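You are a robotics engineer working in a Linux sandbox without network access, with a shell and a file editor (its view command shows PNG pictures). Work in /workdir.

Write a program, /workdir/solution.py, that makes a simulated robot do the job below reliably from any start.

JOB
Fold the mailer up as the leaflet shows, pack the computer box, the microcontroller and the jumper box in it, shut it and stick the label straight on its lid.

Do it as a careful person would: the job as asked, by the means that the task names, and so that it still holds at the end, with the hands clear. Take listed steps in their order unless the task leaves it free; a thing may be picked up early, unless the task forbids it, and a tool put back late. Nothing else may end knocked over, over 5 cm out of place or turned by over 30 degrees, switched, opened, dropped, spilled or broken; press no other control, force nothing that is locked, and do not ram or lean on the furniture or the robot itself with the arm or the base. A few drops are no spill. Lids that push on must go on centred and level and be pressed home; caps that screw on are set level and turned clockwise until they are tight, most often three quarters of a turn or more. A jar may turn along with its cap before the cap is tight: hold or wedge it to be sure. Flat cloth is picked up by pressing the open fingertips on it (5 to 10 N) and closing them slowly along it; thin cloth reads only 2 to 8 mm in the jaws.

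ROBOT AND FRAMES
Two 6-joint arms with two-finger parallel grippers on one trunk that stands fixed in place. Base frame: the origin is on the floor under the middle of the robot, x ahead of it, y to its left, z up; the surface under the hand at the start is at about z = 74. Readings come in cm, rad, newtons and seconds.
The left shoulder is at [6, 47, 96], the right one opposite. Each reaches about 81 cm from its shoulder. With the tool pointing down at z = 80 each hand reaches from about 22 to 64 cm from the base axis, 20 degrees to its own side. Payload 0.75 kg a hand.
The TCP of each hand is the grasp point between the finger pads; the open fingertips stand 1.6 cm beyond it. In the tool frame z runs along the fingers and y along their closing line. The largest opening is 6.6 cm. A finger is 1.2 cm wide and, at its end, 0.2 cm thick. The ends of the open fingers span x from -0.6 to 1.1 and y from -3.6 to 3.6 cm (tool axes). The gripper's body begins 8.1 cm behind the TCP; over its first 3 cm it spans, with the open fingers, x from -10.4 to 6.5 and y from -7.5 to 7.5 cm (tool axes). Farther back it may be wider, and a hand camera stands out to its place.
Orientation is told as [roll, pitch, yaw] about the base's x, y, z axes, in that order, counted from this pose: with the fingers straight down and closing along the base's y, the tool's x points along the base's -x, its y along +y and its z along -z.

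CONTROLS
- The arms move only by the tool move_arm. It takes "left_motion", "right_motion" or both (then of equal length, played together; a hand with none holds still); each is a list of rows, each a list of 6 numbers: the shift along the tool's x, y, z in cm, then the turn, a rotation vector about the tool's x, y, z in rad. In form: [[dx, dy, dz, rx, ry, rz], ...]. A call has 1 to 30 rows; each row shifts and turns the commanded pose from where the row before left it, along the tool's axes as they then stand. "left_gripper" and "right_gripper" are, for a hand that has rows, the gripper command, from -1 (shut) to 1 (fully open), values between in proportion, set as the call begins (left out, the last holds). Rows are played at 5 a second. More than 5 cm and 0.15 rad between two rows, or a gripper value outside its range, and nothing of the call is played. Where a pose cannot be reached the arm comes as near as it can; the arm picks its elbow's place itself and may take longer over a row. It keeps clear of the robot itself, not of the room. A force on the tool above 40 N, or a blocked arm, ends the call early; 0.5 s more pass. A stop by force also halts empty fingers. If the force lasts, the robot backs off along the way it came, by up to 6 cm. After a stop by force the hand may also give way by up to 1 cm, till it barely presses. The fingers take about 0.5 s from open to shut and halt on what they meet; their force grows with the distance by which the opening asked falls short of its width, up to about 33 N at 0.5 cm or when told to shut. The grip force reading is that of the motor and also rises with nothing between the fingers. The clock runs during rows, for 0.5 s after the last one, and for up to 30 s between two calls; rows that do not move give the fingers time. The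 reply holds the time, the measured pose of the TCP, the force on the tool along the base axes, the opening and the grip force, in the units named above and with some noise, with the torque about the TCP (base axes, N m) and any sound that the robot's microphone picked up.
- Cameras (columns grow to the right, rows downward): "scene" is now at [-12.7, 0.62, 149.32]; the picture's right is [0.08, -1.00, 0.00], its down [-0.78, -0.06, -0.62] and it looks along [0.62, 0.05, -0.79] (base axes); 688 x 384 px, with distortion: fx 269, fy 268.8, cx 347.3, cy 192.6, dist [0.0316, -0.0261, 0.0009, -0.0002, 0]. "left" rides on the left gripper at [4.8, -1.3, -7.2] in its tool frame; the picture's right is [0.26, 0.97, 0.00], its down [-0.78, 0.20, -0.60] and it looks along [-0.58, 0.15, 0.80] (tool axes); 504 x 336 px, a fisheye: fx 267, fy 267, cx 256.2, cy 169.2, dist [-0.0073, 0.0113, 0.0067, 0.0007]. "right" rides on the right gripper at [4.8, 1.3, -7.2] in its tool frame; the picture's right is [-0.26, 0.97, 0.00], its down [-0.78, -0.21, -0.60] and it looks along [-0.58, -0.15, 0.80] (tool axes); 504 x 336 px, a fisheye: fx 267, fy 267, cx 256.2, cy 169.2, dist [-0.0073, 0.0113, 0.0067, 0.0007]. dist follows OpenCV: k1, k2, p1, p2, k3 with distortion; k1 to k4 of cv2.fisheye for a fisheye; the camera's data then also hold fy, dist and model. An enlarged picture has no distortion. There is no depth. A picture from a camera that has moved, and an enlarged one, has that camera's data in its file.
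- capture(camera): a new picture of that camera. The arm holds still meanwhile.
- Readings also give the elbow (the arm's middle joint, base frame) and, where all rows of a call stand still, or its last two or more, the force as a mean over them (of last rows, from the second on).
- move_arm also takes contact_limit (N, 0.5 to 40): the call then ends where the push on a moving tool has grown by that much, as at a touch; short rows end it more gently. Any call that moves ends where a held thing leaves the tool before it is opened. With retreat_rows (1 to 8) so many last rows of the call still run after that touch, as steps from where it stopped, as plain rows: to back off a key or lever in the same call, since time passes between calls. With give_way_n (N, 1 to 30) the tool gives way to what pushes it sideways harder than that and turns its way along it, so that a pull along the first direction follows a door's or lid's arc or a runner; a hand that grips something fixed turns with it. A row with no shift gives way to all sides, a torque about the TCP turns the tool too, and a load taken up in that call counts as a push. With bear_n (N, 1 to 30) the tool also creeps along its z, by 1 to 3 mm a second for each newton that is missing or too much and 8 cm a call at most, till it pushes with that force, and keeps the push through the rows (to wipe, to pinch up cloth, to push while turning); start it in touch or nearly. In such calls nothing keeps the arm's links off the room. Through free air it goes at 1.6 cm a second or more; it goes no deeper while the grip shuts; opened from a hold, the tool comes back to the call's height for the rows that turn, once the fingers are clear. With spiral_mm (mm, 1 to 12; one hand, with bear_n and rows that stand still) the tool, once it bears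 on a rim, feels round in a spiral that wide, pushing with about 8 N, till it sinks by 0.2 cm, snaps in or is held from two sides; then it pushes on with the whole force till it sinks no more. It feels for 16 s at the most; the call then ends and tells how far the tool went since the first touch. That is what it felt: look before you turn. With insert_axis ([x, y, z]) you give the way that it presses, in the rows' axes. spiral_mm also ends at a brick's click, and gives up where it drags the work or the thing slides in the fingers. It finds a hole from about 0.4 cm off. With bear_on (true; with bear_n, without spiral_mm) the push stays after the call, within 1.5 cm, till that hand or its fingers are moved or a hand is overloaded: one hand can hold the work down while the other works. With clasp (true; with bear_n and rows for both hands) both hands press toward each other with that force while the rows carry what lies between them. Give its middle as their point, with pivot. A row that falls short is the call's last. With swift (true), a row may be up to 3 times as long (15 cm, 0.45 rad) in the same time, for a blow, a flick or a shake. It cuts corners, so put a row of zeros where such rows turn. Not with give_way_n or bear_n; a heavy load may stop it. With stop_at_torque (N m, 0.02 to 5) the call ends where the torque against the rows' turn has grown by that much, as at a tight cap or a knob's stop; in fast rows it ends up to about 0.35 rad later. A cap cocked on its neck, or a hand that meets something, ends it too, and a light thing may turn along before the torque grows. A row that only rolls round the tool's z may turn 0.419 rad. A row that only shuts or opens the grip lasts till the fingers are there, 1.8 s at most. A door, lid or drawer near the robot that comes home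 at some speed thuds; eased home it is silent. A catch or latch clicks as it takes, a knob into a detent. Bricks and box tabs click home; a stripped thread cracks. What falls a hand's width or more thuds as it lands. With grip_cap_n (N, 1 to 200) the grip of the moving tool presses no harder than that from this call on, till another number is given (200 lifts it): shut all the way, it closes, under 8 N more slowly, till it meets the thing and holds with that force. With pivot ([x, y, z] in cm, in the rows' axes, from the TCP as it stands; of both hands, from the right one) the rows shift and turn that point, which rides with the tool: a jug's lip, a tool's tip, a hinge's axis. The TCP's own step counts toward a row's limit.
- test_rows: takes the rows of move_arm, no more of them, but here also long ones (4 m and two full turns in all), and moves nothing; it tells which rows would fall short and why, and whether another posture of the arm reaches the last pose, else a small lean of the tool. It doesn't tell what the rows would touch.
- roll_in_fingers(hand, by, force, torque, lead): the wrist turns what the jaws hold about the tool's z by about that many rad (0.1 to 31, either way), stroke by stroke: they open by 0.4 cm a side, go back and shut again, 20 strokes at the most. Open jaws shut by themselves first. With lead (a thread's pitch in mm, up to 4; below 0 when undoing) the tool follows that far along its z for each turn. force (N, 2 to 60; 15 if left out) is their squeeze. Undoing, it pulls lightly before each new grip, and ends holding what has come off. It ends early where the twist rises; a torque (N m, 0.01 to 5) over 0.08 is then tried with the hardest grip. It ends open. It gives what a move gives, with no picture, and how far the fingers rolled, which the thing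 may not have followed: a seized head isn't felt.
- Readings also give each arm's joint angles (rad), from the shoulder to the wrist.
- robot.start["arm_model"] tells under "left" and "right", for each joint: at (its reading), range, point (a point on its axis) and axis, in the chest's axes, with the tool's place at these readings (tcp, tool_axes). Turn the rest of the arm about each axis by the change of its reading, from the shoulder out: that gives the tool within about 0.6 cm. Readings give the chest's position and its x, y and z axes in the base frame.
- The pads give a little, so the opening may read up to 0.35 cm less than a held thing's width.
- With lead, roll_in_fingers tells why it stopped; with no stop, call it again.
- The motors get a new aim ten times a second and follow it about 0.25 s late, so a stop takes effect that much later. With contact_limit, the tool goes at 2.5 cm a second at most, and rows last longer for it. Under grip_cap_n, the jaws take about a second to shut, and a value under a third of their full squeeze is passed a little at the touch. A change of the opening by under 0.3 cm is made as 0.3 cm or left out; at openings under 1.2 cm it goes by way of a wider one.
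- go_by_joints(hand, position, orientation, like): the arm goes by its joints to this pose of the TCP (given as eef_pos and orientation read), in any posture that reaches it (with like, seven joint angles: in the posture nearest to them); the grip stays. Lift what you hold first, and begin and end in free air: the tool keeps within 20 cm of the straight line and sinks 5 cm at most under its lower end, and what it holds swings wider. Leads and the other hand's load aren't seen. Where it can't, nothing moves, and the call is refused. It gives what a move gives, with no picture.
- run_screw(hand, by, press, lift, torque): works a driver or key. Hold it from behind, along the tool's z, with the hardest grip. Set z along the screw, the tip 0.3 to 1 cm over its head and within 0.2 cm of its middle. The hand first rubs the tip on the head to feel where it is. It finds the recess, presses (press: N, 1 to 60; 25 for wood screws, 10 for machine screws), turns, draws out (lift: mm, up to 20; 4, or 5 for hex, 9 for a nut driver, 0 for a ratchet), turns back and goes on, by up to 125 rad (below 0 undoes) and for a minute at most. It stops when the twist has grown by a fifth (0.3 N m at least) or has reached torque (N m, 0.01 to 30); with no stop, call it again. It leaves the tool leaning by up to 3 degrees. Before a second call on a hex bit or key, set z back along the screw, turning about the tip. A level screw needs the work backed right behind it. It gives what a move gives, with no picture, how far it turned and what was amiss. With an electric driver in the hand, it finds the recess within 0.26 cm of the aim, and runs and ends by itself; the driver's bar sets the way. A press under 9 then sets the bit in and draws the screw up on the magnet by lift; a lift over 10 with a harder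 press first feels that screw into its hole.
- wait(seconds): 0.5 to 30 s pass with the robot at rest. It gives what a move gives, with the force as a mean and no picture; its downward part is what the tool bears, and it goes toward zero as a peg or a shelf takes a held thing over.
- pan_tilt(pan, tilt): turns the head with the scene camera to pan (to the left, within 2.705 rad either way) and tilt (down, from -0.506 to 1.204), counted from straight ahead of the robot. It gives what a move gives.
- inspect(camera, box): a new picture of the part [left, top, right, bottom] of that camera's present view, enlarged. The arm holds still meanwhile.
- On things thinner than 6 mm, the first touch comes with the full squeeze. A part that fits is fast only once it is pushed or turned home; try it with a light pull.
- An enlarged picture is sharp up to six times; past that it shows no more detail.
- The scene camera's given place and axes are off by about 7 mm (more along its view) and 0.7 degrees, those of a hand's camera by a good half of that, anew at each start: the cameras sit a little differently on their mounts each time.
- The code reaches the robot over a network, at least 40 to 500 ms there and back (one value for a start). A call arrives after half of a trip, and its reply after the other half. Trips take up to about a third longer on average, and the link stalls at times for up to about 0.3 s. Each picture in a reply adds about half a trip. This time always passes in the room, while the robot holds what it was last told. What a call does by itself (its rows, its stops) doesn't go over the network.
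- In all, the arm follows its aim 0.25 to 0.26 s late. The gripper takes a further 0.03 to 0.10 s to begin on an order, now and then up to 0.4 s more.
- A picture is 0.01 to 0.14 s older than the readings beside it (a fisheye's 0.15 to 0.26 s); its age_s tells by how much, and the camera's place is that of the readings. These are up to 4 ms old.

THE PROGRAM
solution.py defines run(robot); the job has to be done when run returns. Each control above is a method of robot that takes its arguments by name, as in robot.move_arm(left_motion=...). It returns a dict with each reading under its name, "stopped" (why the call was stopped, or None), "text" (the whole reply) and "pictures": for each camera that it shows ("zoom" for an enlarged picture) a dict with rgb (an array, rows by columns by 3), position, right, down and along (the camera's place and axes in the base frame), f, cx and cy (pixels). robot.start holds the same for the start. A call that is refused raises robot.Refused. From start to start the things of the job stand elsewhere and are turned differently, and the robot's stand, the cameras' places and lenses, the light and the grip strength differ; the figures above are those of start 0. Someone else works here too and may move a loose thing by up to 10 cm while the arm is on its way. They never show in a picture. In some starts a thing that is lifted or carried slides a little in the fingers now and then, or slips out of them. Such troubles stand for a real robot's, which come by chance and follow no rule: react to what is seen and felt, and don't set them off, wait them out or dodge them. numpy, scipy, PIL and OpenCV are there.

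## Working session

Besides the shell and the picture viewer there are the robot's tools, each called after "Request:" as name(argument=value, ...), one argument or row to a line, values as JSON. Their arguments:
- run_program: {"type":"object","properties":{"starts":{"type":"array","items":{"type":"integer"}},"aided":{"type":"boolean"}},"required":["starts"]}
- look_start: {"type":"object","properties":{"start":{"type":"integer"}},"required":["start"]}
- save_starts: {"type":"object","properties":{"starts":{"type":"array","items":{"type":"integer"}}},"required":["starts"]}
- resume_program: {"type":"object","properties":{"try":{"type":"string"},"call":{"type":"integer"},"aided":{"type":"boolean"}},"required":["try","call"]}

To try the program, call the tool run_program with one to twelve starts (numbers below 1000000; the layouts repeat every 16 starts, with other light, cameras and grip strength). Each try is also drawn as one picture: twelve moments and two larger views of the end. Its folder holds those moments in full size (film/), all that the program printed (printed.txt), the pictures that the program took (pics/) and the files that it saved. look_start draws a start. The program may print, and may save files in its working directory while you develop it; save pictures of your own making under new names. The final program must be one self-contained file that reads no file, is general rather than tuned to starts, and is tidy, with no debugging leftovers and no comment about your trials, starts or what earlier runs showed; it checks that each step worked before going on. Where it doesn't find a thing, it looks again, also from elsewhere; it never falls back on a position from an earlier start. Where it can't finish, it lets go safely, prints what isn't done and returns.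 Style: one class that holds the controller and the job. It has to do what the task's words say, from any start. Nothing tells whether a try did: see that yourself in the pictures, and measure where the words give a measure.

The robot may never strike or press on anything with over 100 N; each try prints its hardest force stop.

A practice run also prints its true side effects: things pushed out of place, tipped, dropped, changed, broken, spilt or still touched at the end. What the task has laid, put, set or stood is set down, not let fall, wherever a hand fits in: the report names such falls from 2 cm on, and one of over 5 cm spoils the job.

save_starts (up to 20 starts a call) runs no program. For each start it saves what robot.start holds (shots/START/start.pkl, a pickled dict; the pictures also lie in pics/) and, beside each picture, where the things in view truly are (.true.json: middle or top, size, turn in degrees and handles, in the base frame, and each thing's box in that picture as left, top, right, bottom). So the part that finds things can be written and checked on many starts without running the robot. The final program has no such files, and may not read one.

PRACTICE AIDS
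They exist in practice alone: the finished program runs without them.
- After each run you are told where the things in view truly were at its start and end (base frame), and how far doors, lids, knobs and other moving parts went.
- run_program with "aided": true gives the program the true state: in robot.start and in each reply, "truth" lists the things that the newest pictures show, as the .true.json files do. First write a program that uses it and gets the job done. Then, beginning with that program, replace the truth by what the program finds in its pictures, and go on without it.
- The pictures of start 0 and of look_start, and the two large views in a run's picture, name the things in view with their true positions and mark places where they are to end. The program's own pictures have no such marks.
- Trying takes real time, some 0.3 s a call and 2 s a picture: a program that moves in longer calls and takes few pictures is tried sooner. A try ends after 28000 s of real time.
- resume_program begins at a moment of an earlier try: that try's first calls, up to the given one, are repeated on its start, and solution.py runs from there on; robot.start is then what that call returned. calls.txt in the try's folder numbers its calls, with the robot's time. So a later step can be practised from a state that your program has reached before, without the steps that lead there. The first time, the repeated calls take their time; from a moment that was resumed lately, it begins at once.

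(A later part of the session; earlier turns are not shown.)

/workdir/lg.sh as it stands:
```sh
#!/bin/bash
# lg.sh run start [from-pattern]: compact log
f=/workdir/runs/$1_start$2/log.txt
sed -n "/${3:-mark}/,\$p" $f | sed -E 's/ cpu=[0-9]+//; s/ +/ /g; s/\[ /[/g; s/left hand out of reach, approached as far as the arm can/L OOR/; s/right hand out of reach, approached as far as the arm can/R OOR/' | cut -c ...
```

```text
truly, at the start (base frame, cm): mailer middle [28.1, 12.4, 74.1], turned -105.0 degrees; computer box middle [45.1, 26.2, 74.8], turned -83.0 degrees; mailer inside top [28.5, 12.3, 74.3], turned -105.0 degrees; microcontroller middle [34.7, -13.8, 74.8], turned -20.0 degrees; jumper box middle [56.6, 28.3, 74.8], turned -104.0 degrees; label middle [43.3, -18.3, 81.6], turned -84.0 degrees; mailer left back ear middle [39.3, 20.8, 74.1], turned to 0.0 degrees (shut 90.0, open 0.0); mailer left outer wall middle [31.2, 24.0, 74.1], turned to -0.0 degrees (shut 90.0, open 0.0); mailer right wall top middle [24.2, -2.5, 74.1], turned to 0.0 degrees (shut 90.0, open 0.0); mailer right outer wall middle [25.1, 0.8, 74.1], turned to -0.0 degrees (shut 90.0, open 0.0); mailer right back ear middle [33.7, -0.4, 74.1], turned to 0.0 degrees (shut 90.0, open 0.0); mailer right inner wall middle [23.3, -5.9, 74.1], turned to 0.0 degrees (shut 90.0, open 0.0); mailer left wall top middle [32.1, 27.4, 74.1], turned to 0.0 degrees (shut 90.0, open 0.0); mailer left inner wall middle [33.0, 30.7, 74.1], turned to 0.0 degrees (shut 90.0, open 0.0); mailer back wall middle [36.7, 10.2, 74.1], turned to -0.0 degrees (shut 90.0, open 0.0); mailer left lid wing middle [47.6, 17.6, 74.1], turned to 0.0 degrees (shut 90.0, open 0.0)
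truly, at the end (base frame, cm): mailer middle [33.2, 9.0, 74.1], turned -93.0 degrees; label middle [32.6, 7.1, 80.4], turned -94.0 degrees; red thumb nut middle [37.5, -37.8, 79.3], turned -90.0 degrees; white frame sheet middle [33.5, 42.0, 75.4], turned -92.0 degrees; sheet rest middle [39.0, 42.0, 74.6], turned -90.0 degrees; mailer left wall top middle [33.6, 17.5, 80.5], turned to 85.8 degrees (shut 90.0, open 0.0); brown spacer sheet middle [44.5, 42.0, 75.4], turned -91.0 degrees; scorched cell middle [47.0, -30.1, 75.9], turned -90.0 degrees; mailer left outer wall middle [33.6, 17.8, 77.3], turned to 89.6 degrees (shut 90.0, open 0.0); mailer left front ear middle [30.4, 17.7, 77.2], turned to 89.5 degrees (shut 90.0, open 0.0); mailer left inner wall middle [33.6, 17.1, 77.4], turned to 93.5 degrees (shut 90.0, open 0.0); mailer left lid wing middle [33.7, 16.5, 77.9], turned to 93.3 degrees (shut 90.0, open 0.0); battery case lid middle [37.5, -44.0, 79.7], turned -90.0 degrees; label feeder middle [49.4, -17.7, 77.7], turned -84.0 degrees; cell middle [47.0, -35.1, 75.9], turned -90.0 degrees; battery case middle [37.5, -44.0, 77.2], turned -90.0 degrees
truly, parts that move: mailer left back ear turns from 90 (shut) to 0 (open) degrees: 0 at the start, -27.2 to 146.3 on the way, 89.5 at the end; mailer left outer wall turns from 90 (shut) to 0 (open) degrees: -0 at the start, -0.1 to 91 on the way, 89.6 at the end; mailer right wall top turns from 90 (shut) to 0 (open) degrees: 0 at the start, -0.7 to 99.9 on the way, 90.9 at the end; mailer right outer wall turns from 90 (shut) to 0 (open) degrees: -0 at the start, -0.1 to 90.6 on the way, 89.6 at the end; mailer right back ear turns from 90 (shut) to 0 (open) degrees: 0 at the start, -21.7 to 155.8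 on the way, 89.6 at the end; mailer right inner wall turns from 90 (shut) to 0 (open) degrees: 0 at the start, -0.2 to 110.4 on the way, 88.5 at the end; mailer left wall top turns from 90 (shut) to 0 (open) degrees: 0 at the start, -1 to 99.5 on the way, 85.8 at the end; mailer left inner wall turns from 90 (shut) to 0 (open) degrees: 0 at the start, 0 to 109.7 on the way, 93.5 at the end

start 77: the program ran to its end; ended at 1161 s after 562 calls; force stops 0; side effects: none; picture: runs/089_start77/film.png
truly, at the start (base frame, cm): mailer middle [34.6, 10.3, 74.1], turned -112.0 degrees; computer box middle [51.8, 25.7, 74.8], turned -92.0 degrees; mailer inside top [34.9, 10.1, 74.3], turned -112.0 degrees; microcontroller middle [38.6, -13.5, 74.8], turned 17.0 degrees; jumper box middle [60.6, 31.6, 74.8], turned -67.0 degrees; label middle [48.6, -16.9, 81.6], turned -90.0 degrees; mailer left wall top middle [40.4, 24.6, 74.1], turned to 0.0 degrees (shut 90.0, open 0.0); mailer left outer wall middle [39.1, 21.4, 74.1], turned to -0.0 degrees (shut 90.0, open 0.0); mailer left inner wall middle [41.7, 27.8, 74.1], turned to 0.0 degrees (shut 90.0, open 0.0); mailer left front ear middle [30.7, 23.7, 74.1], turned to -0.0 degrees (shut 90.0, open 0.0); mailer right back ear middle [38.4, -3.2, 74.1], turned to 0.0 degrees (shut 90.0, open 0.0); mailer right wall top middle [28.7, -4.1, 74.1], turned to 0.0 degrees (shut 90.0, open 0.0); mailer right outer wall middle [30.0, -0.9, 74.1], turned to -0.0 degrees (shut 90.0, open 0.0); mailer right inner wall middle [27.4, -7.3, 74.1], turned to 0.0 degrees (shut 90.0, open 0.0); mailer left back ear middle [46.7, 17.2, 74.1], turned to 0.0 degrees (shut 90.0, open 0.0); mailer right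 lid wing middle [46.9, -5.6, 74.1], turned to 0.0 degrees (shut 90.0, open 0.0)
truly, at the end (base frame, cm): mailer middle [34.3, 9.7, 74.1], turned -96.0 degrees; label middle [34.4, 7.6, 80.5], turned -98.0 degrees; white frame sheet middle [38.5, 42.0, 75.4], turned -92.0 degrees; mailer left wall top middle [35.2, 18.2, 80.4], turned to 91.5 degrees (shut 90.0, open 0.0); red thumb nut middle [42.5, -37.8, 79.3], turned -90.0 degrees; mailer left front ear middle [32.0, 18.6, 77.2], turned to 89.5 degrees (shut 90.0, open 0.0); mailer left outer wall middle [35.2, 18.5, 77.3], turned to 89.6 degrees (shut 90.0, open 0.0); sheet rest middle [44.0, 42.0, 74.6], turned -90.0 degrees; mailer left inner wall middle [35.2, 17.8, 77.3], turned to 87.8 degrees (shut 90.0, open 0.0); mailer left lid wing middle [35.2, 17.2, 77.9], turned to 95.5 degrees (shut 90.0, open 0.0); brass thumb nut middle [33.5, 54.2, 75.4], turned 90.0 degrees; battery case lid middle [42.5, -44.0, 79.7], turned -90.0 degrees; brown spacer sheet middle [49.5, 42.0, 75.4], turned -91.0 degrees; scorched cell middle [52.0, -30.1, 75.9], turned -90.0 degrees; battery case middle [42.5, -44.0, 77.2], turned -90.0 degrees; cell middle [52.0, -35.1, 75.9], turned -90.0 degrees
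truly, parts that move: mailer left wall top turns from 90 (shut) to 0 (open) degrees: 0 at the start, -0.1 to 99.5 on the way, 91.5 at the end; mailer left outer wall turns from 90 (shut) to 0 (open) degrees: -0 at the start, -0 to 91.1 on the way, 89.6 at the end; mailer left inner wall turns from 90 (shut) to 0 (open) degrees: 0 at the start, 0 to 110.1 on the way, 87.8 at the end; mailer left front ear turns from 90 (shut) to 0 (open) degrees: -0 at the start, -27.2 to 156.9 on the way, 89.5 at the end; mailer right back ear turns from 90 (shut) to 0 (open) degrees: 0 at the start, -19.9 to 151.6 on the way, 89.5 at the end; mailer right wall top turns from 90 (shut) to 0 (open) degrees: 0 at the start, -0.2 to 100 on the way, 91.6 at the end; mailer right outer wall turns from 90 (shut) to 0 (open) degrees: -0 at the start, -0 to 90.4 on the way, 89.6 at the end; mailer right inner wall turns from 90 (shut) to 0 (open) degrees: 0 at the start, 0 to 110.6 on the way, 87.8 at the end

start 78: the program ran to its end; ended at 1129 s after 550 calls; force stops 0; side effects: none; picture: runs/089_start78/film.png
truly, at the start (base frame, cm): mailer middle [29.9, 13.1, 74.1], turned -86.0 degrees; computer box middle [43.2, 32.3, 74.8], turned -84.0 degrees; mailer inside top [30.3, 13.1, 74.3], turned -86.0 degrees; microcontroller middle [25.3, -14.7, 74.8], turned 156.0 degrees; jumper box middle [59.2, 36.2, 74.8], turned 134.0 degrees; label middle [41.2, -11.2, 81.6], turned -90.0 degrees; mailer right wall top middle [30.9, -2.4, 74.1], turned to 0.0 degrees (shut 90.0, open 0.0); mailer right inner wall middle [31.1, -5.8, 74.1], turned to 0.0 degrees (shut 90.0, open 0.0); brown spacer sheet middle [44.5, 47.0, 75.4], turned -91.0 degrees; mailer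 right outer wall middle [30.7, 1.1, 74.1], turned to -0.0 degrees (shut 90.0, open 0.0); sheet rest middle [39.0, 47.0, 74.6], turned -90.0 degrees; white frame sheet middle [33.5, 47.0, 75.4], turned -92.0 degrees; mailer right front ear middle [22.0, 1.5, 74.1], turned to -0.0 degrees (shut 90.0, open 0.0); mailer right back ear middle [39.3, 2.7, 74.1], turned to 0.0 degrees (shut 90.0, open 0.0); label feeder middle [47.3, -11.2, 77.7], turned -90.0 degrees; mailer front wall middle [21.1, 12.5, 74.1], turned to 0.0 degrees (shut 90.0, open 0.0)
truly, at the end (base frame, cm): mailer middle [33.0, 12.3, 74.1], turned -96.0 degrees; label middle [33.1, 10.4, 80.4], turned -98.0 degrees; red thumb nut middle [37.5, -32.8, 79.3], turned -90.0 degrees; mailer left wall top middle [34.0, 20.7, 80.5], turned to 90.1 degrees (shut 90.0, open 0.0); white frame sheet middle [33.5, 47.0, 75.4], turned -92.0 degrees; battery case lid middle [37.5, -39.0, 79.7], turned -90.0 degrees; mailer left outer wall middle [34.0, 21.1, 77.3], turned to 89.6 degrees (shut 90.0, open 0.0); mailer left front ear middle [30.8, 21.1, 77.2], turned to 89.5 degrees (shut 90.0, open 0.0); sheet rest middle [39.0, 47.0, 74.6], turned -90.0 degrees; mailer left inner wall middle [33.9, 20.4, 77.4], turned to 89.3 degrees (shut 90.0, open 0.0); mailer left lid wing middle [34.0, 19.8, 77.9], turned to 92.7 degrees (shut 90.0, open 0.0); scorched cell middle [47.0, -25.1, 75.9], turned -90.0 degrees; battery case middle [37.5, -39.0, 77.2], turned -90.0 degrees; brown spacer sheet middle [44.5, 47.0, 75.4], turned -91.0 degrees; green kit board middle [37.5, -39.0, 74.8], turned -90.0 degrees; label feeder middle [47.3, -11.2, 77.7], turned -91.0 degrees
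truly, parts that move: mailer right wall top turns from 90 (shut) to 0 (open) degrees: 0 at the start, -0.4 to 99.6 on the way, 83.6 at the end; mailer right inner wall turns from 90 (shut) to 0 (open) degrees: 0 at the start, -0.1 to 110.5 on the way, 95.7 at the end; mailer right outer wall turns from 90 (shut) to 0 (open) degrees: -0 at the start, -0.5 to 90.5 on the way, 89.6 at the end; mailer right front ear turns from 90 (shut) to 0 (open) degrees: -0 at the start, -23.6 to 162.5 on the way, 89.8 at the end; mailer right back ear turns from 90 (shut) to 0 (open) degrees: 0 at the start, -19.5 to 159 on the way, 89.6 at the end; mailer front wall turns from 90 (shut) to 0 (open) degrees: 0 at the start, 0 to 146.5 on the way, 89.4 at the end; mailer left wall top turns from 90 (shut) to 0 (open) degrees: 0 at the start, -0.3 to 98.9 on the way, 90.1 at the end; mailer left inner wall turns from 90 (shut) to 0 (open) degrees: 0 at the start, 0 to 108.6 on the way, 89.3 at the end

start 79: the program ran to its end; ended at 1126 s after 553 calls; force stops 0; side effects: none; picture: runs/089_start79/film.png
truly, at the start (base frame, cm): mailer middle [33.6, -1.4, 74.1], turned -79.0 degrees; computer box middle [47.6, 21.0, 74.8], turned -79.0 degrees; mailer inside top [34.0, -1.3, 74.3], turned -79.0 degrees; microcontroller middle [40.0, -26.4, 74.8], turned 164.0 degrees; jumper box middle [59.1, 23.5, 74.8], turned -145.0 degrees; label middle [46.2, -22.4, 81.6], turned -81.0 degrees; mailer right inner wall middle [37.2, -19.9, 74.1], turned to 0.0 degrees (shut 90.0, open 0.0); mailer right wall top middle [36.5, -16.6, 74.1], turned to 0.0 degrees (shut 90.0, open 0.0); mailer right outer wall middle [35.9, -13.1, 74.1], turned to -0.0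 degrees (shut 90.0, open 0.0); label feeder middle [52.2, -21.4, 77.7], turned -81.0 degrees; mailer left outer wall middle [31.4, 10.4, 74.1], turned to -0.0 degrees (shut 90.0, open 0.0); mailer left wall top middle [30.7, 13.8, 74.1], turned to 0.0 degrees (shut 90.0, open 0.0); mailer left front ear middle [23.0, 7.8, 74.1], turned to -0.0 degrees (shut 90.0, open 0.0); mailer left inner wall middle [30.1, 17.2, 74.1], turned to 0.0 degrees (shut 90.0, open 0.0); mailer right front ear middle [27.2, -13.8, 74.1], turned to -0.0 degrees (shut 90.0, open 0.0); mailer right back ear middle [44.2, -10.5, 74.1], turned to 0.0 degrees (shut 90.0, open 0.0)
truly, at the end (base frame, cm): mailer middle [34.6, 3.1, 74.1], turned -98.0 degrees; label middle [34.5, 1.4, 80.4], turned -99.0 degrees; white frame sheet middle [38.5, 37.0, 75.4], turned -92.0 degrees; sheet rest middle [44.0, 37.0, 74.6], turned -90.0 degrees; red thumb nut middle [42.5, -42.8, 79.3], turned -90.0 degrees; mailer left wall top middle [35.8, 11.5, 80.5], turned to 85.6 degrees (shut 90.0, open 0.0); brass thumb nut middle [33.5, 49.2, 75.4], turned 90.0 degrees; mailer left front ear middle [32.6, 11.9, 77.2], turned to 89.5 degrees (shut 90.0, open 0.0); brown spacer sheet middle [49.5, 37.0, 75.4], turned -91.0 degrees; mailer left outer wall middle [35.8, 11.9, 77.3], turned to 89.6 degrees (shut 90.0, open 0.0); mailer left inner wall middle [35.7, 11.2, 77.4], turned to 93.7 degrees (shut 90.0, open 0.0); mailer right wall top middle [33.5, -5.4, 80.4], turned to 91.9 degrees (shut 90.0, open 0.0); mailer left lid wing middle [35.7, 10.5, 77.9], turned to 95.0 degrees (shut 90.0, open 0.0); label feeder middle [52.2, -21.4, 77.7], turned -81.0 degrees; battery case lid middle [42.5, -49.0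, 79.7], turned -90.0 degrees; scorched cell middle [52.0, -35.0, 75.9], turned -90.0 degrees
truly, parts that move: mailer right inner wall turns from 90 (shut) to 0 (open) degrees: 0 at the start, 0 to 110.7 on the way, 87.5 at the end; mailer right wall top turns from 90 (shut) to 0 (open) degrees: 0 at the start, -0.4 to 99.6 on the way, 91.9 at the end; mailer right outer wall turns from 90 (shut) to 0 (open) degrees: -0 at the start, -0.3 to 90.4 on the way, 89.6 at the end; mailer left outer wall turns from 90 (shut) to 0 (open) degrees: -0 at the start, -0 to 90.5 on the way, 89.6 at the end; mailer left wall top turns from 90 (shut) to 0 (open) degrees: 0 at the start, -0.1 to 98.9 on the way, 85.6 at the end; mailer left front ear turns from 90 (shut) to 0 (open) degrees: -0 at the start, -25.5 to 160.7 on the way, 89.5 at the end; mailer left inner wall turns from 90 (shut) to 0 (open) degrees: 0 at the start, 0 to 109.5 on the way, 93.7 at the end; mailer right front ear turns from 90 (shut) to 0 (open) degrees: -0 at the start, -22.3 to 161.7 on the way, 89.7 at the end

start 88: the program ran to its end; ended at 901 s after 423 calls; force stops 0; side effects: none; picture: runs/089_start88/film.png
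truly, at the start (base frame, cm): mailer middle [32.7, -8.4, 74.1], turned -82.0 degrees; computer box middle [47.9, 13.7, 74.8], turned -77.0 degrees; mailer inside top [33.1, -8.3, 74.3], turned -82.0 degrees; microcontroller middle [25.2, -29.3, 74.8], turned 91.0 degrees; jumper box middle [61.5, 22.4, 74.8], turned -94.0 degrees; label middle [41.1, -27.3, 81.6], turned -85.0 degrees; label feeder middle [47.1, -26.8, 77.7], turned -85.0 degrees; scorched cell middle [47.0, -40.1, 75.9], turned -90.0 degrees; mailer right inner wall middle [35.3, -27.1, 74.1], turned to 0.0 degrees (shut 90.0, open 0.0); mailer right back ear middle [42.8, -18.1, 74.1], turned to 0.0 degrees (shut 90.0, open 0.0); mailer right wall top middle [34.9, -23.7, 74.1], turned to 0.0 degrees (shut 90.0, open 0.0); red thumb nut middle [37.5, -47.8, 79.3], turned -90.0 degrees; cell middle [47.0, -45.1, 75.9], turned -90.0 degrees; mailer right outer wall middle [34.4, -20.3, 74.1], turned to -0.0 degrees (shut 90.0, open 0.0); mailer right lid wing middle [51.4, -15.9, 74.1], turned to 0.0 degrees (shut 90.0, open 0.0); mailer left wall top middle [30.5, 6.9, 74.1], turned to 0.0 degrees (shut 90.0, open 0.0)
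truly, at the end (base frame, cm): mailer middle [33.6, -1.1, 74.1], turned -96.0 degrees; computer box middle [52.1, 15.7, 74.8], turned -76.0 degrees; mailer inside top [34.0, -1.2, 74.3], turned -96.0 degrees; microcontroller middle [25.9, -31.3, 74.8], turned -97.0 degrees; jumper box middle [61.5, 22.4, 74.8], turned -94.0 degrees; label middle [41.1, -27.3, 81.6], turned -85.0 degrees; white frame sheet middle [33.5, 32.0, 75.4], turned -92.0 degrees; red thumb nut middle [37.5, -47.8, 79.3], turned -90.0 degrees; sheet rest middle [39.0, 32.0, 74.6], turned -90.0 degrees; brown spacer sheet middle [44.5, 32.0, 75.4], turned -91.0 degrees; battery case lid middle [37.5, -54.0, 79.7], turned -90.0 degrees; brass thumb nut middle [28.5, 44.2, 75.4], turned 90.0 degrees; scorched cell middle [47.0, -40.1, 75.9], turned -90.0 degrees; mailer left lid wing middle [40.3, 8.2, 86.0], turned to 2.5 degrees (shut 90.0, open 0.0); battery case middle [37.5, -54.0, 77.2], turned -90.0 degrees; cell middle [47.0, -45.1, 75.9], turned -90.0 degrees
truly, parts that move: mailer right inner wall turns from 90 (shut) to 0 (open) degrees: 0 at the start, -0.1 to 110.6 on the way, 97.8 at the end; mailer right back ear turns from 90 (shut) to 0 (open) degrees: 0 at the start, -20.5 to 150.5 on the way, 89.5 at the end; mailer right wall top turns from 90 (shut) to 0 (open) degrees: 0 at the start, -0.3 to 99.6 on the way, 81.5 at the end; mailer right outer wall turns from 90 (shut) to 0 (open) degrees: -0 at the start, -0.1 to 90.4 on the way, 89.6 at the end; mailer right lid wing turns from 90 (shut) to 0 (open) degrees: 0 at the start, -2.3 to 0.1 on the way, -0.9 at the end; mailer left wall top turns from 90 (shut) to 0 (open) degrees: 0 at the start, -0.2 to 99.3 on the way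, 85 at the end; mailer right front ear turns from 90 (shut) to 0 (open) degrees: -0 at the start, -22.9 to 157.9 on the way, 89.5 at the end; mailer left outer wall turns from 90 (shut) to 0 (open) degrees: -0 at the start, -0 to 90.4 on the way, 89.6 at the end

start 94: the program ran to its end; ended at 1248 s after 605 calls; force stops 0; side effects: none; picture: runs/089_start94/film.png
truly, at the start (base frame, cm): mailer middle [29.9, 13.1, 74.1], turned -86.0 degrees; computer box middle [43.2, 32.3, 74.8], turned -84.0 degrees; mailer inside top [30.3, 13.1, 74.3], turned -86.0 degrees; microcontroller middle [25.3, -14.7, 74.8], turned 156.0 degrees; jumper box middle [59.2, 36.2, 74.8], turned 134.0 degrees; label middle [41.2, -11.2, 81.6], turned -90.0 degrees; brown spacer sheet middle [44.5, 47.0, 75.4], turned -91.0 degrees; label feeder middle [47.3, -11.2, 77.7], turned -90.0 degrees; sheet rest middle [39.0, 47.0, 74.6], turned -90.0 degrees; mailer right inner wall middle [31.1, -5.8, 74.1], turned to 0.0 degrees (shut 90.0, open 0.0); mailer right wall top middle [30.9, -2.4, 74.1], turned to 0.0 degrees (shut 90.0, open 0.0); white frame sheet middle [33.5, 47.0, 75.4], turned -92.0 degrees; mailer right outer wall middle [30.7, 1.1, 74.1], turned to -0.0 degrees (shut 90.0, open 0.0); mailer right back ear middle [39.3, 2.7, 74.1], turned to 0.0 degrees (shut 90.0, open 0.0); mailer left lid wing middle [46.6, 24.3, 74.1], turned to 0.0 degrees (shut 90.0, open 0.0); mailer right front ear middle [22.0, 1.5, 74.1], turned to -0.0 degrees (shut 90.0, open 0.0)
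truly, at the end (base frame, cm): mailer middle [33.3, 11.8, 74.1], turned -94.0 degrees; label middle [33.3, 10.2, 80.4], turned -95.0 degrees; red thumb nut middle [37.5, -32.8, 79.3], turned -90.0 degrees; mailer left wall top middle [34.0, 20.3, 80.5], turned to 84.3 degrees (shut 90.0, open 0.0); white frame sheet middle [33.5, 47.0, 75.4], turned -92.0 degrees; battery case lid middle [37.5, -39.0, 79.7], turned -90.0 degrees; mailer left outer wall middle [34.0, 20.6, 77.3], turned to 89.6 degrees (shut 90.0, open 0.0); mailer left front ear middle [30.8, 20.5, 77.2], turned to 89.5 degrees (shut 90.0, open 0.0); mailer left inner wall middle [33.9, 19.9, 77.4], turned to 95.0 degrees (shut 90.0, open 0.0); mailer left lid wing middle [34.0, 19.3, 77.9], turned to 93.7 degrees (shut 90.0, open 0.0); scorched cell middle [47.0, -25.1, 75.9], turned -90.0 degrees; sheet rest middle [39.0, 47.0, 74.6], turned -90.0 degrees; battery case middle [37.5, -39.0, 77.2], turned -90.0 degrees; green kit board middle [37.5, -39.0, 74.8], turned -90.0 degrees; brown spacer sheet middle [44.5, 47.0, 75.4], turned -91.0 degrees; label feeder middle [47.3, -11.2, 77.7], turned -90.0 degrees
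truly, parts that move: mailer right inner wall turns from 90 (shut) to 0 (open) degrees: 0 at the start, -0.1 to 110.6 on the way, 86.6 at the end; mailer right wall top turns from 90 (shut) to 0 (open) degrees: 0 at the start, -0.1 to 100 on the way, 92.7 at the end; mailer right outer wall turns from 90 (shut) to 0 (open) degrees: -0 at the start, -0 to 90.6 on the way, 89.6 at the end; mailer right back ear turns from 90 (shut) to 0 (open) degrees: 0 at the start, -20.8 to 158.6 on the way, 89.5 at the end; mailer left lid wing turns from 90 (shut) to 0 (open) degrees: 0 at the start, 0 to 157.5 on the way, 93.7 at the end; mailer right front ear turns from 90 (shut) to 0 (open) degrees: -0 at the start, -10.3 to 163.3 on the way, 89.5 at the end; mailer left wall top turns from 90 (shut) to 0 (open) degrees: 0 at the start, -0.2 to 99.2 on the way, 84.3 at the end; mailer left inner wall turns from 90 (shut) to 0 (open) degrees: 0 at the start, 0 to 109.4 on the way, 95 at the end
```

```bash
cd /workdir && for d in runs/089_start*; do echo "-- $d"; ./lg.sh 089 ${d##*start} . 170 | grep -E "^setback|Not done|job is done|Traceback"; done
```

```text
-- runs/089_start64
The job is done.
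-- runs/089_start65
setback: the tabs of a side did not stay in their slots
The job is done.
-- runs/089_start67
The job is done.
-- runs/089_start69
The job is done.
-- runs/089_start72
setback: the microcontroller is not in the hand
setback: the microcontroller was not found
setback: the microcontroller was not found
setback: the microcontroller was not found
setback: the microcontroller was not found
Not done: packing the microcontroller; packing the jumper box; folding the left wing; folding the right wing; shutting the lid; sticking the label on
-- runs/089_start73
The job is done.
-- runs/089_start75
The job is done.
-- runs/089_start77
The job is done.
-- runs/089_start78
The job is done.
-- runs/089_start79
setback: the fingers did not get round the computer box
The job is done.
-- runs/089_start88
setback: the computer box is no longer where it was
setback: the computer box is no longer where it was
setback: the computer box is no longer where it was
Not done: packing the computer box; packing the microcontroller; packing the jumper box; folding the left wing; folding the right wing; shutting the lid; sticking the lab
-- runs/089_start94
The job is done.
```

```bash
cd /workdir && cat src/g_pack.py src/e_place.py
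```

```text
    # ---- moving the goods ----

    def holding(self, name, pose, up, tilt, side=0, force=0):
        """A waypoint that has a thing between the fingers whose lowest edge is `up` above a pose (x, y, z, yaw)."""
        R = about('z', pose[3]) @ about('x', side) @ lean(0, tilt, 180)
        return self.spot(pose[:3] + (GRIP_HEIGHT + up + abs(sind(side)) * SIZES[name][1] / 2) * UP, R, -force * UP)

    @staticmethod
    def bulk(name, tilt):
        """Points on a held thing, in the hand's frame."""
        return (np.mgrid[-1:1:5j, -1:1:3j, 0:2:2j].reshape(3, -1).T * SIZES[name] / 2 - GRIP_HEIGHT * UP) @ lean(0, tilt, 180) + TIP

    def plan_carry(self, name, source, target, side=0):
        """The hand, the half turn and the two tilts with which a thing can be taken and set down clear of all else, or None."""
        def room(h, pose, tilt, turn, play, allowance):
            ways, width = [self.holding(name, pose, up, tilt, turn) for up in (0, 3.5, 7)], min(6.6, SIZES[name][1] + play)
            score = self.clearance(h, ways[::2], width, True) + allowance
            return score if score < 0 else min(score, self.clearance(h, ways, width, load=self.bulk(name, tilt)) + 0.5)

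        best, known = (0.2, None), self.things.pop(name)
        hands = (LEFT, RIGHT) if source[1] > self.place[1] else (RIGHT, LEFT)
        setting = {(h, tilt): room(h, target, tilt, side, 0.6, 1.5) for h in hands for tilt in (16, 22, 27)}
        for way, (h, tilt), flip in itertools.product((0, 1, -1), setting, (0, 180)):
            askew, most = way * np.interp(SIZES[name][1], [3, 5.5], [14, 0]), min(setting[h, tilt], 1.3)
            if best[0] < most - 0.6 * abs(way):
                score = min(most, room(h, source + (0, 0, 0, flip), tilt, askew, 2, 0)) - 0.6 * abs(way)
                best = max(best, (score, (h, flip, tilt, askew)), key=lambda option: option[0])
        self.things[name] = known
        return best[1]

    def carry(self, name, target, side=0, height=8, entry=0):
        """Take a thing by its long sides and set it down at a pose, tipped sideways if the hand needs the room.

        The hand comes and leaves by a place that lies `entry` nearer to the robot."""
        plan = self.plan_carry(name, self.things[name], target, side)
        if plan is None:
            raise Setback(f'the {name} is out of reach')
        (h, flip, tilt, askew), width, expected = plan, SIZES[name][1], self.things.pop(name)

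        def take(up):
            return self.holding(name, source + (0, 0, 0, flip), up - 0.25 * bool(askew), tilt, askew)

        def put(up, force=0, back=0):
            return self.holding(name, target - (back, 0, 0, 0), up, tilt, side, force)

        def check():
            if abs(self.width(h) - width + 0.12) > 0.5:
                self.move({h: self.goal_way(h)}, rest=2, grip={h: min(6.6, width + 2)}, grip_cap_n=200)
                self.move({h: self.goal_way(h, 3 * UP)})
                raise Setback(f'the {name} is not in the hand')

        source = expected
        self.travel(h, take(5), min(6.6, width + 2))
        source = self.fit_thing(self.hand_view(h), name, expected)
        if source is None or np.linalg.norm(source[:2] - expected[:2]) > 1.3:
            raise Setback(f'the {name} is no longer where it was')
        if not self.move({h: [take(2), take(0)]}, speed=6, rest=1) or self.pose(h)[0][2] > take(0.8)[0][2]:
            raise Setback(f'the fingers did not get round the {name}')
        self.move({h: take(0)}, rest=4, grip={h: 0}, grip_cap_n=22)
        check()
        self.move({h: take(min(height, 4))}, speed=6, carrying=True)
        check()
        arrived = self.travel(h, put(height + entry / 3, 0, entry), load=self.bulk(name, tilt))
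        check()
        if not arrived:
            self.travel(h, take(4), load=self.bulk(name, tilt))
            self.move({h: take(0)}, speed=4, rest=1, carrying=True)
            raise Setback(f'the way of the {name} was blocked')
        self.move({h: [put(height), put(1), put(0.3)]}, speed=5, carrying=True)
        self.move({h: put(0, 1)}, speed=2, rest=1, carrying=True)
        self.move({h: put(0)}, rest=2, grip={h: width + 0.6}, grip_cap_n=200)
        self.move({h: [put(2), put(height), put(height + 1, 0, entry)]}, speed=8)

    def plan_drag(self, name, target, side):
        """The shift that brings a thing to where it can be taken, the hand that drags it there and its waypoints, or None."""
        source = self.things[name]
        solid = self.footprints(name, 'label') + [self.to_world(field(-6, 6, -9, 9))]
        for length, azimuth in itertools.product((4, 7, 10, 14), range(0, 360, 30)):
            shift = length * vec(cosd(azimuth), sind(azimuth), 0, 0)
            passing = self.room_at(name, np.linspace(source, source + shift, 8), solid)
            if passing.min() < min(passing[0], 0.6) or self.room_at(name, [source + shift], solid + self.borders(), 1)[0] < 0.4:
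                continue
            if all(self.plan_carry(name, source + shift * share, target, side) for share in (0.75, 1.1)):
                top, pull = source[:3] + (SIZES[name][2] + 0.2) * UP + 0.5 * unit(shift[:3]), 2 * unit(shift[:3])
                options = []
                for tilt, toward, roll, h in itertools.product((10, 40), (0, -45, 45, -90, 90), (180, 90, -90), NAME):
                    R = lean(toward, tilt, roll)
                    options.append((h, [self.spot(top - 6 * R[:, 2], R), self.spot(top - R[:, 2], R), self.spot(top, R, -6 * UP),
                                        self.spot(top + shift[:3], R, pull - 6 * UP), self.spot(top + shift[:3] + 4 * UP, R)]))
                known = self.things.pop(name)
                found = next((option for option in options
                              if min(self.clearance(*option, 0, True), self.clearance(*option) + 0.6) > 0.9), None)
                self.things[name] = known
                if found:
                    return found

    def drag_clear(self, name, target, side):
        """Draw a thing, by a fingertip on its top, to where the open hand has room to take it."""
        plan = self.plan_drag(name, target, side)
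        if plan is None:
            raise Setback(f'there is no room to take the {name}')
        h, ways = plan
        del self.things[name]
        self.travel(h, ways[0], 0)
        self.move({h: ways[1:3]}, speed=5, rest=2)
        self.move({h: ways[3]}, speed=4, rest=2)
        self.lean_on({h: 0 * UP})
        self.move({h: self.goal_way(h, 4 * UP)})

    def is_packed(self, name):
        """Whether enough of a thing's colour shows in the mailer's opening."""
        rim = self.to_world([(x, y, RIM) for x, y in ((5.5, 8), (-5.5, 8), (-5.5, -8), (5.5, -8))])
        cam = self.scene_view(rim, 3)
        tint, lit = self.tint(cam, name)
        opening = cv2.fillPoly(np.zeros(tint.shape, np.uint8), [np.int32(project(cam, rim))], 1) > 0
        share = ((tint > TINTS[name][1]) * lit)[opening].mean()
        return share * 11 * 16 > 0.3 * SIZES[name][0] * SIZES[name][1]

    # ---- making room ----

    def choose_work_place(self):
        """Where the flat mailer leaves the hands room between the feeder, the frames and the robot."""
        x, y = self.things['label'][:2]
        self.clear_of_feeder = min(y + 27.5, 12.5)
        self.work_place = vec(np.interp(x, [42, 47], [33.4, 34.2]), max(min(self.clear_of_feeder, self.strip[1] - 25.3), -6), -6)

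    @staticmethod
    def room_at(name, spots, outlines, fingers=0):
        """How far one of the goods, with fingers at its sides, keeps from the nearest outline at each of these spots."""
        free = np.ones(GRID.shape[:2], np.uint8)
        for outline in outlines:
            cv2.fillPoly(free, [np.int32(np.round(2 * (outline[:, :2] - GRID[0, 0])))[:, ::-1]], 0)
        points = np.mgrid[-1:1:9j, -1:1:7j, 0:1].reshape(3, -1).T * vec(*SIZES[name]) / 2
        points = np.r_[points, [(x, side * (SIZES[name][1] / 2 + fingers), 0) for x in (-1, 0, 1) for side in (1, -1)]]
        cells = np.array([2 * ((points @ about('z', spot[3]).T + spot[:3])[:, :2] - GRID[0, 0]) for spot in spots])
        return sample(cv2.distanceTransform(free, cv2.DIST_L2, 5) / 2, cells[..., ::-1]).min(1)

    def footprints(self, *ignored):
        return [corners(name, pose)[:4] for name, pose in self.things.items() if name not in ignored]

    def borders(self):
        """Outlines of where no goods belong: on the mat or the frames, by the robot, and behind the feeder by the leaflets."""
        (right, left), front = self.strip, self.things['label'][0]
        return [field(0, 84, -69, right), field(0, front + 9, left, 69), field(0, 84, left + 3, 72), field(0, 22.5, -69, 69),
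                field(front + 20.5, 84, -69, 69)]

    def wanted_place(self):
        """The work place, adjusted to the left hand's reach and to the room that the mailer takes up at present."""
        x, y, yaw = self.work_place
        if not self.angles.get(('wall', BACK)):
            return vec(33.1, max(y, -3.5), yaw)
        if self.is_locked(RIGHT) and len(self.packed) < len(ITEMS):
            return vec(x, np.clip(y, -1, 6.5), yaw)
        return vec(x, max(self.clear_of_feeder, -1) if self.is_locked(LEFT) else y, yaw)

    def parking_spots(self, name, ignored=None, reserved=()):
        """Places for one of the goods out of the way of the folding, the best first; none if it can stay."""
        blank, here = np.c_[OUTLINE, 0 * OUTLINE[:, 0]], self.things[name]
        swept = [self.to_world(blank, place) for place in np.linspace(self.place, self.wanted_place(), 5)]
        busy = swept[1:] + [self.to_world(field(*room), self.work_place) for room in HAND_ROOM] + list(reserved)
        if self.room_at(name, [here], busy)[0] > 0.3:
            return []
        spots = np.array([(here[0] + x / 2, here[1] + y / 2, TABLE, yaw) for x in range(-24, 29, 1) for y in range(-32, 33, 2)
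                          for yaw in (here[3], self.work_place[2], self.work_place[2] - 90 * np.sign(here[1] - self.place[1]))])
        room = np.minimum(self.room_at(name, spots, busy + swept[:1]), 1.3)
        room = np.minimum(room, self.room_at(name, spots, self.footprints(name, ignored) + self.borders(), 1.2) + 0.3)
        cost = 0.035 * np.linalg.norm(spots[:, :2] - here[:2], axis=1) + 0.05 * (spots[:, 3] != here[3])
        return [spots[i] for i in np.argsort(cost - room)[:40] if room[i] > 0.2]

    def parking_spot(self, name):
        """Where to put one of the goods, or None: best where it is easy to take again. The jumper box also makes way for the computer box."""
        reserved = []
        if name == 'jumper box':
            for spot in self.parking_spots('computer box', name)[:1]:
                reserved.append(corners('computer box', np.r_[0, 0, 0, spot[3]])[:4] * 1.35 + spot[:3])
        spots = [spot + (0, 0, 0, flip) for spot in self.parking_spots(name, reserved=reserved) for flip in (0, 180)]
        roomy = (spot for spot in spots if self.plan_carry(name, spot, spot))
        return next((spot for spot in itertools.chain(roomy, spots) if self.plan_carry(name, self.things[name], spot)), None)

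    def slide_mailer(self):
        """Slide the mailer to the work place, one hand pressing on each of its sides; the one that goes farther presses harder."""
        start, end = self.place, self.wanted_place()

        def at(h, hold, place, up=0, force=0):
            point, tilt, away = hold
            R = about('z', (place[2] + end[2]) / 2) @ about('y', away) @ lean(-90 * h, tilt, -90 * h)
            return self.spot(self.to_world(point, place) + up * UP, R, -force * UP)

        holds, lengths = {}, {}
        for h in NAME:
            options = [((np.clip(32 - start[0] + y * h * sind(start[2]), -3, 4), y * h, CARD + 0.2), tilt, away)
                       for away in (0, 14) for y, tilt in ((19, 14), (11.5, 26))]
            options = [((-0.5, 6.3 * h, RIM + 0.1), 50, 0)] if self.is_locked(h) else options
            holds[h] = options[self.choose(h, [[at(h, hold, start, -1.5), at(h, hold, end)] for hold in options], margin=0.8)]
            lengths[h] = np.linalg.norm(at(h, holds[h], end)[0] - at(h, holds[h], start)[0])
            self.travel(h, at(h, holds[h], start, 4), 0)
        force = {h: 3 + 6 * lengths[h] / max(lengths.values()) for h in NAME}
        self.move({h: [at(h, holds[h], start, *step) for step in ((1, 0), (0, 3), (0, force[h]))] for h in NAME}, speed=5, rest=1)
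        ways = {h: [at(h, holds[h], place, 0, force[h]) for place in np.linspace(start, end, 5)[1:]] for h in NAME}
        self.move(ways, speed=4, rest=2)
        lead = dict.fromkeys(NAME, 0)
        for _ in range(3):
            lag = {h: np.clip(ways[h][-1][0] - self.pose(h)[0], -1.2, 1.2) * (1, 1, 0) for h in NAME}
            if np.linalg.norm(list(lag.values()), axis=1).max() < 0.2:
                break
            lead = {h: lead[h] + lag[h] for h in NAME}
            self.move({h: (ways[h][-1][0] + lead[h], *ways[h][-1][1:]) for h in NAME}, speed=3, rest=2)
        self.move({h: [ways[h][-1], at(h, holds[h], end), at(h, holds[h], end, 4)] for h in NAME})
        self.place = end

    def tow_mailer(self):
        """Pinch the front wall from above and bring the mailer to the work place by it."""
        start, end, angle = self.place, self.wanted_place(), self.angles['wall', FRONT]

        def at(h, place, up=0):
            R = about('z', place[2]) @ about('y', max(angle, 76) - 90) @ lean(-90 * h, 0, 180)
            return self.spot(self.to_world(self.wall_point(FRONT, angle, 3.7, 0, 0), place) - up * R[:, 2], R)

        h = max(NAME, key=lambda h: min(self.clearance(h, [at(h, start, 5), at(h, start), at(h, end)]), 1.5) + h * start[1] / 100)
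        self.travel(h, at(h, start, 5), 2.8)
        self.move({h: at(h, start)}, speed=6)
        self.move({h: at(h, start)}, rest=4, grip={h: 0}, grip_cap_n=20)
        self.move({h: [at(h, place, 0.1) for place in np.linspace(start, end, 4)[1:]]}, speed=5, turn=0.3, rest=2)
        self.move({h: at(h, end)}, rest=2, grip={h: 2.8}, grip_cap_n=200)
        self.move({h: at(h, end, 5)})
        self.place = end

    def settle(self, doubtful=None, slack=1):
        """Take the hands away, look at the mailer and bring it back to the work place if it has strayed."""
        for attempt in range(4):
            for h in NAME:
                self.park(h)
            self.locate(doubtful)
            if attempt == 3 or (np.abs(self.place - self.wanted_place()) < (slack + attempt / 4) * vec(0.9, 1.3, 3)).all():
                return
            if self.angles.get(('wall', FRONT), 0) > 55 and self.angles.get('lid', 0) < 30:
                self.tow_mailer()
            else:
                self.slide_mailer()
```

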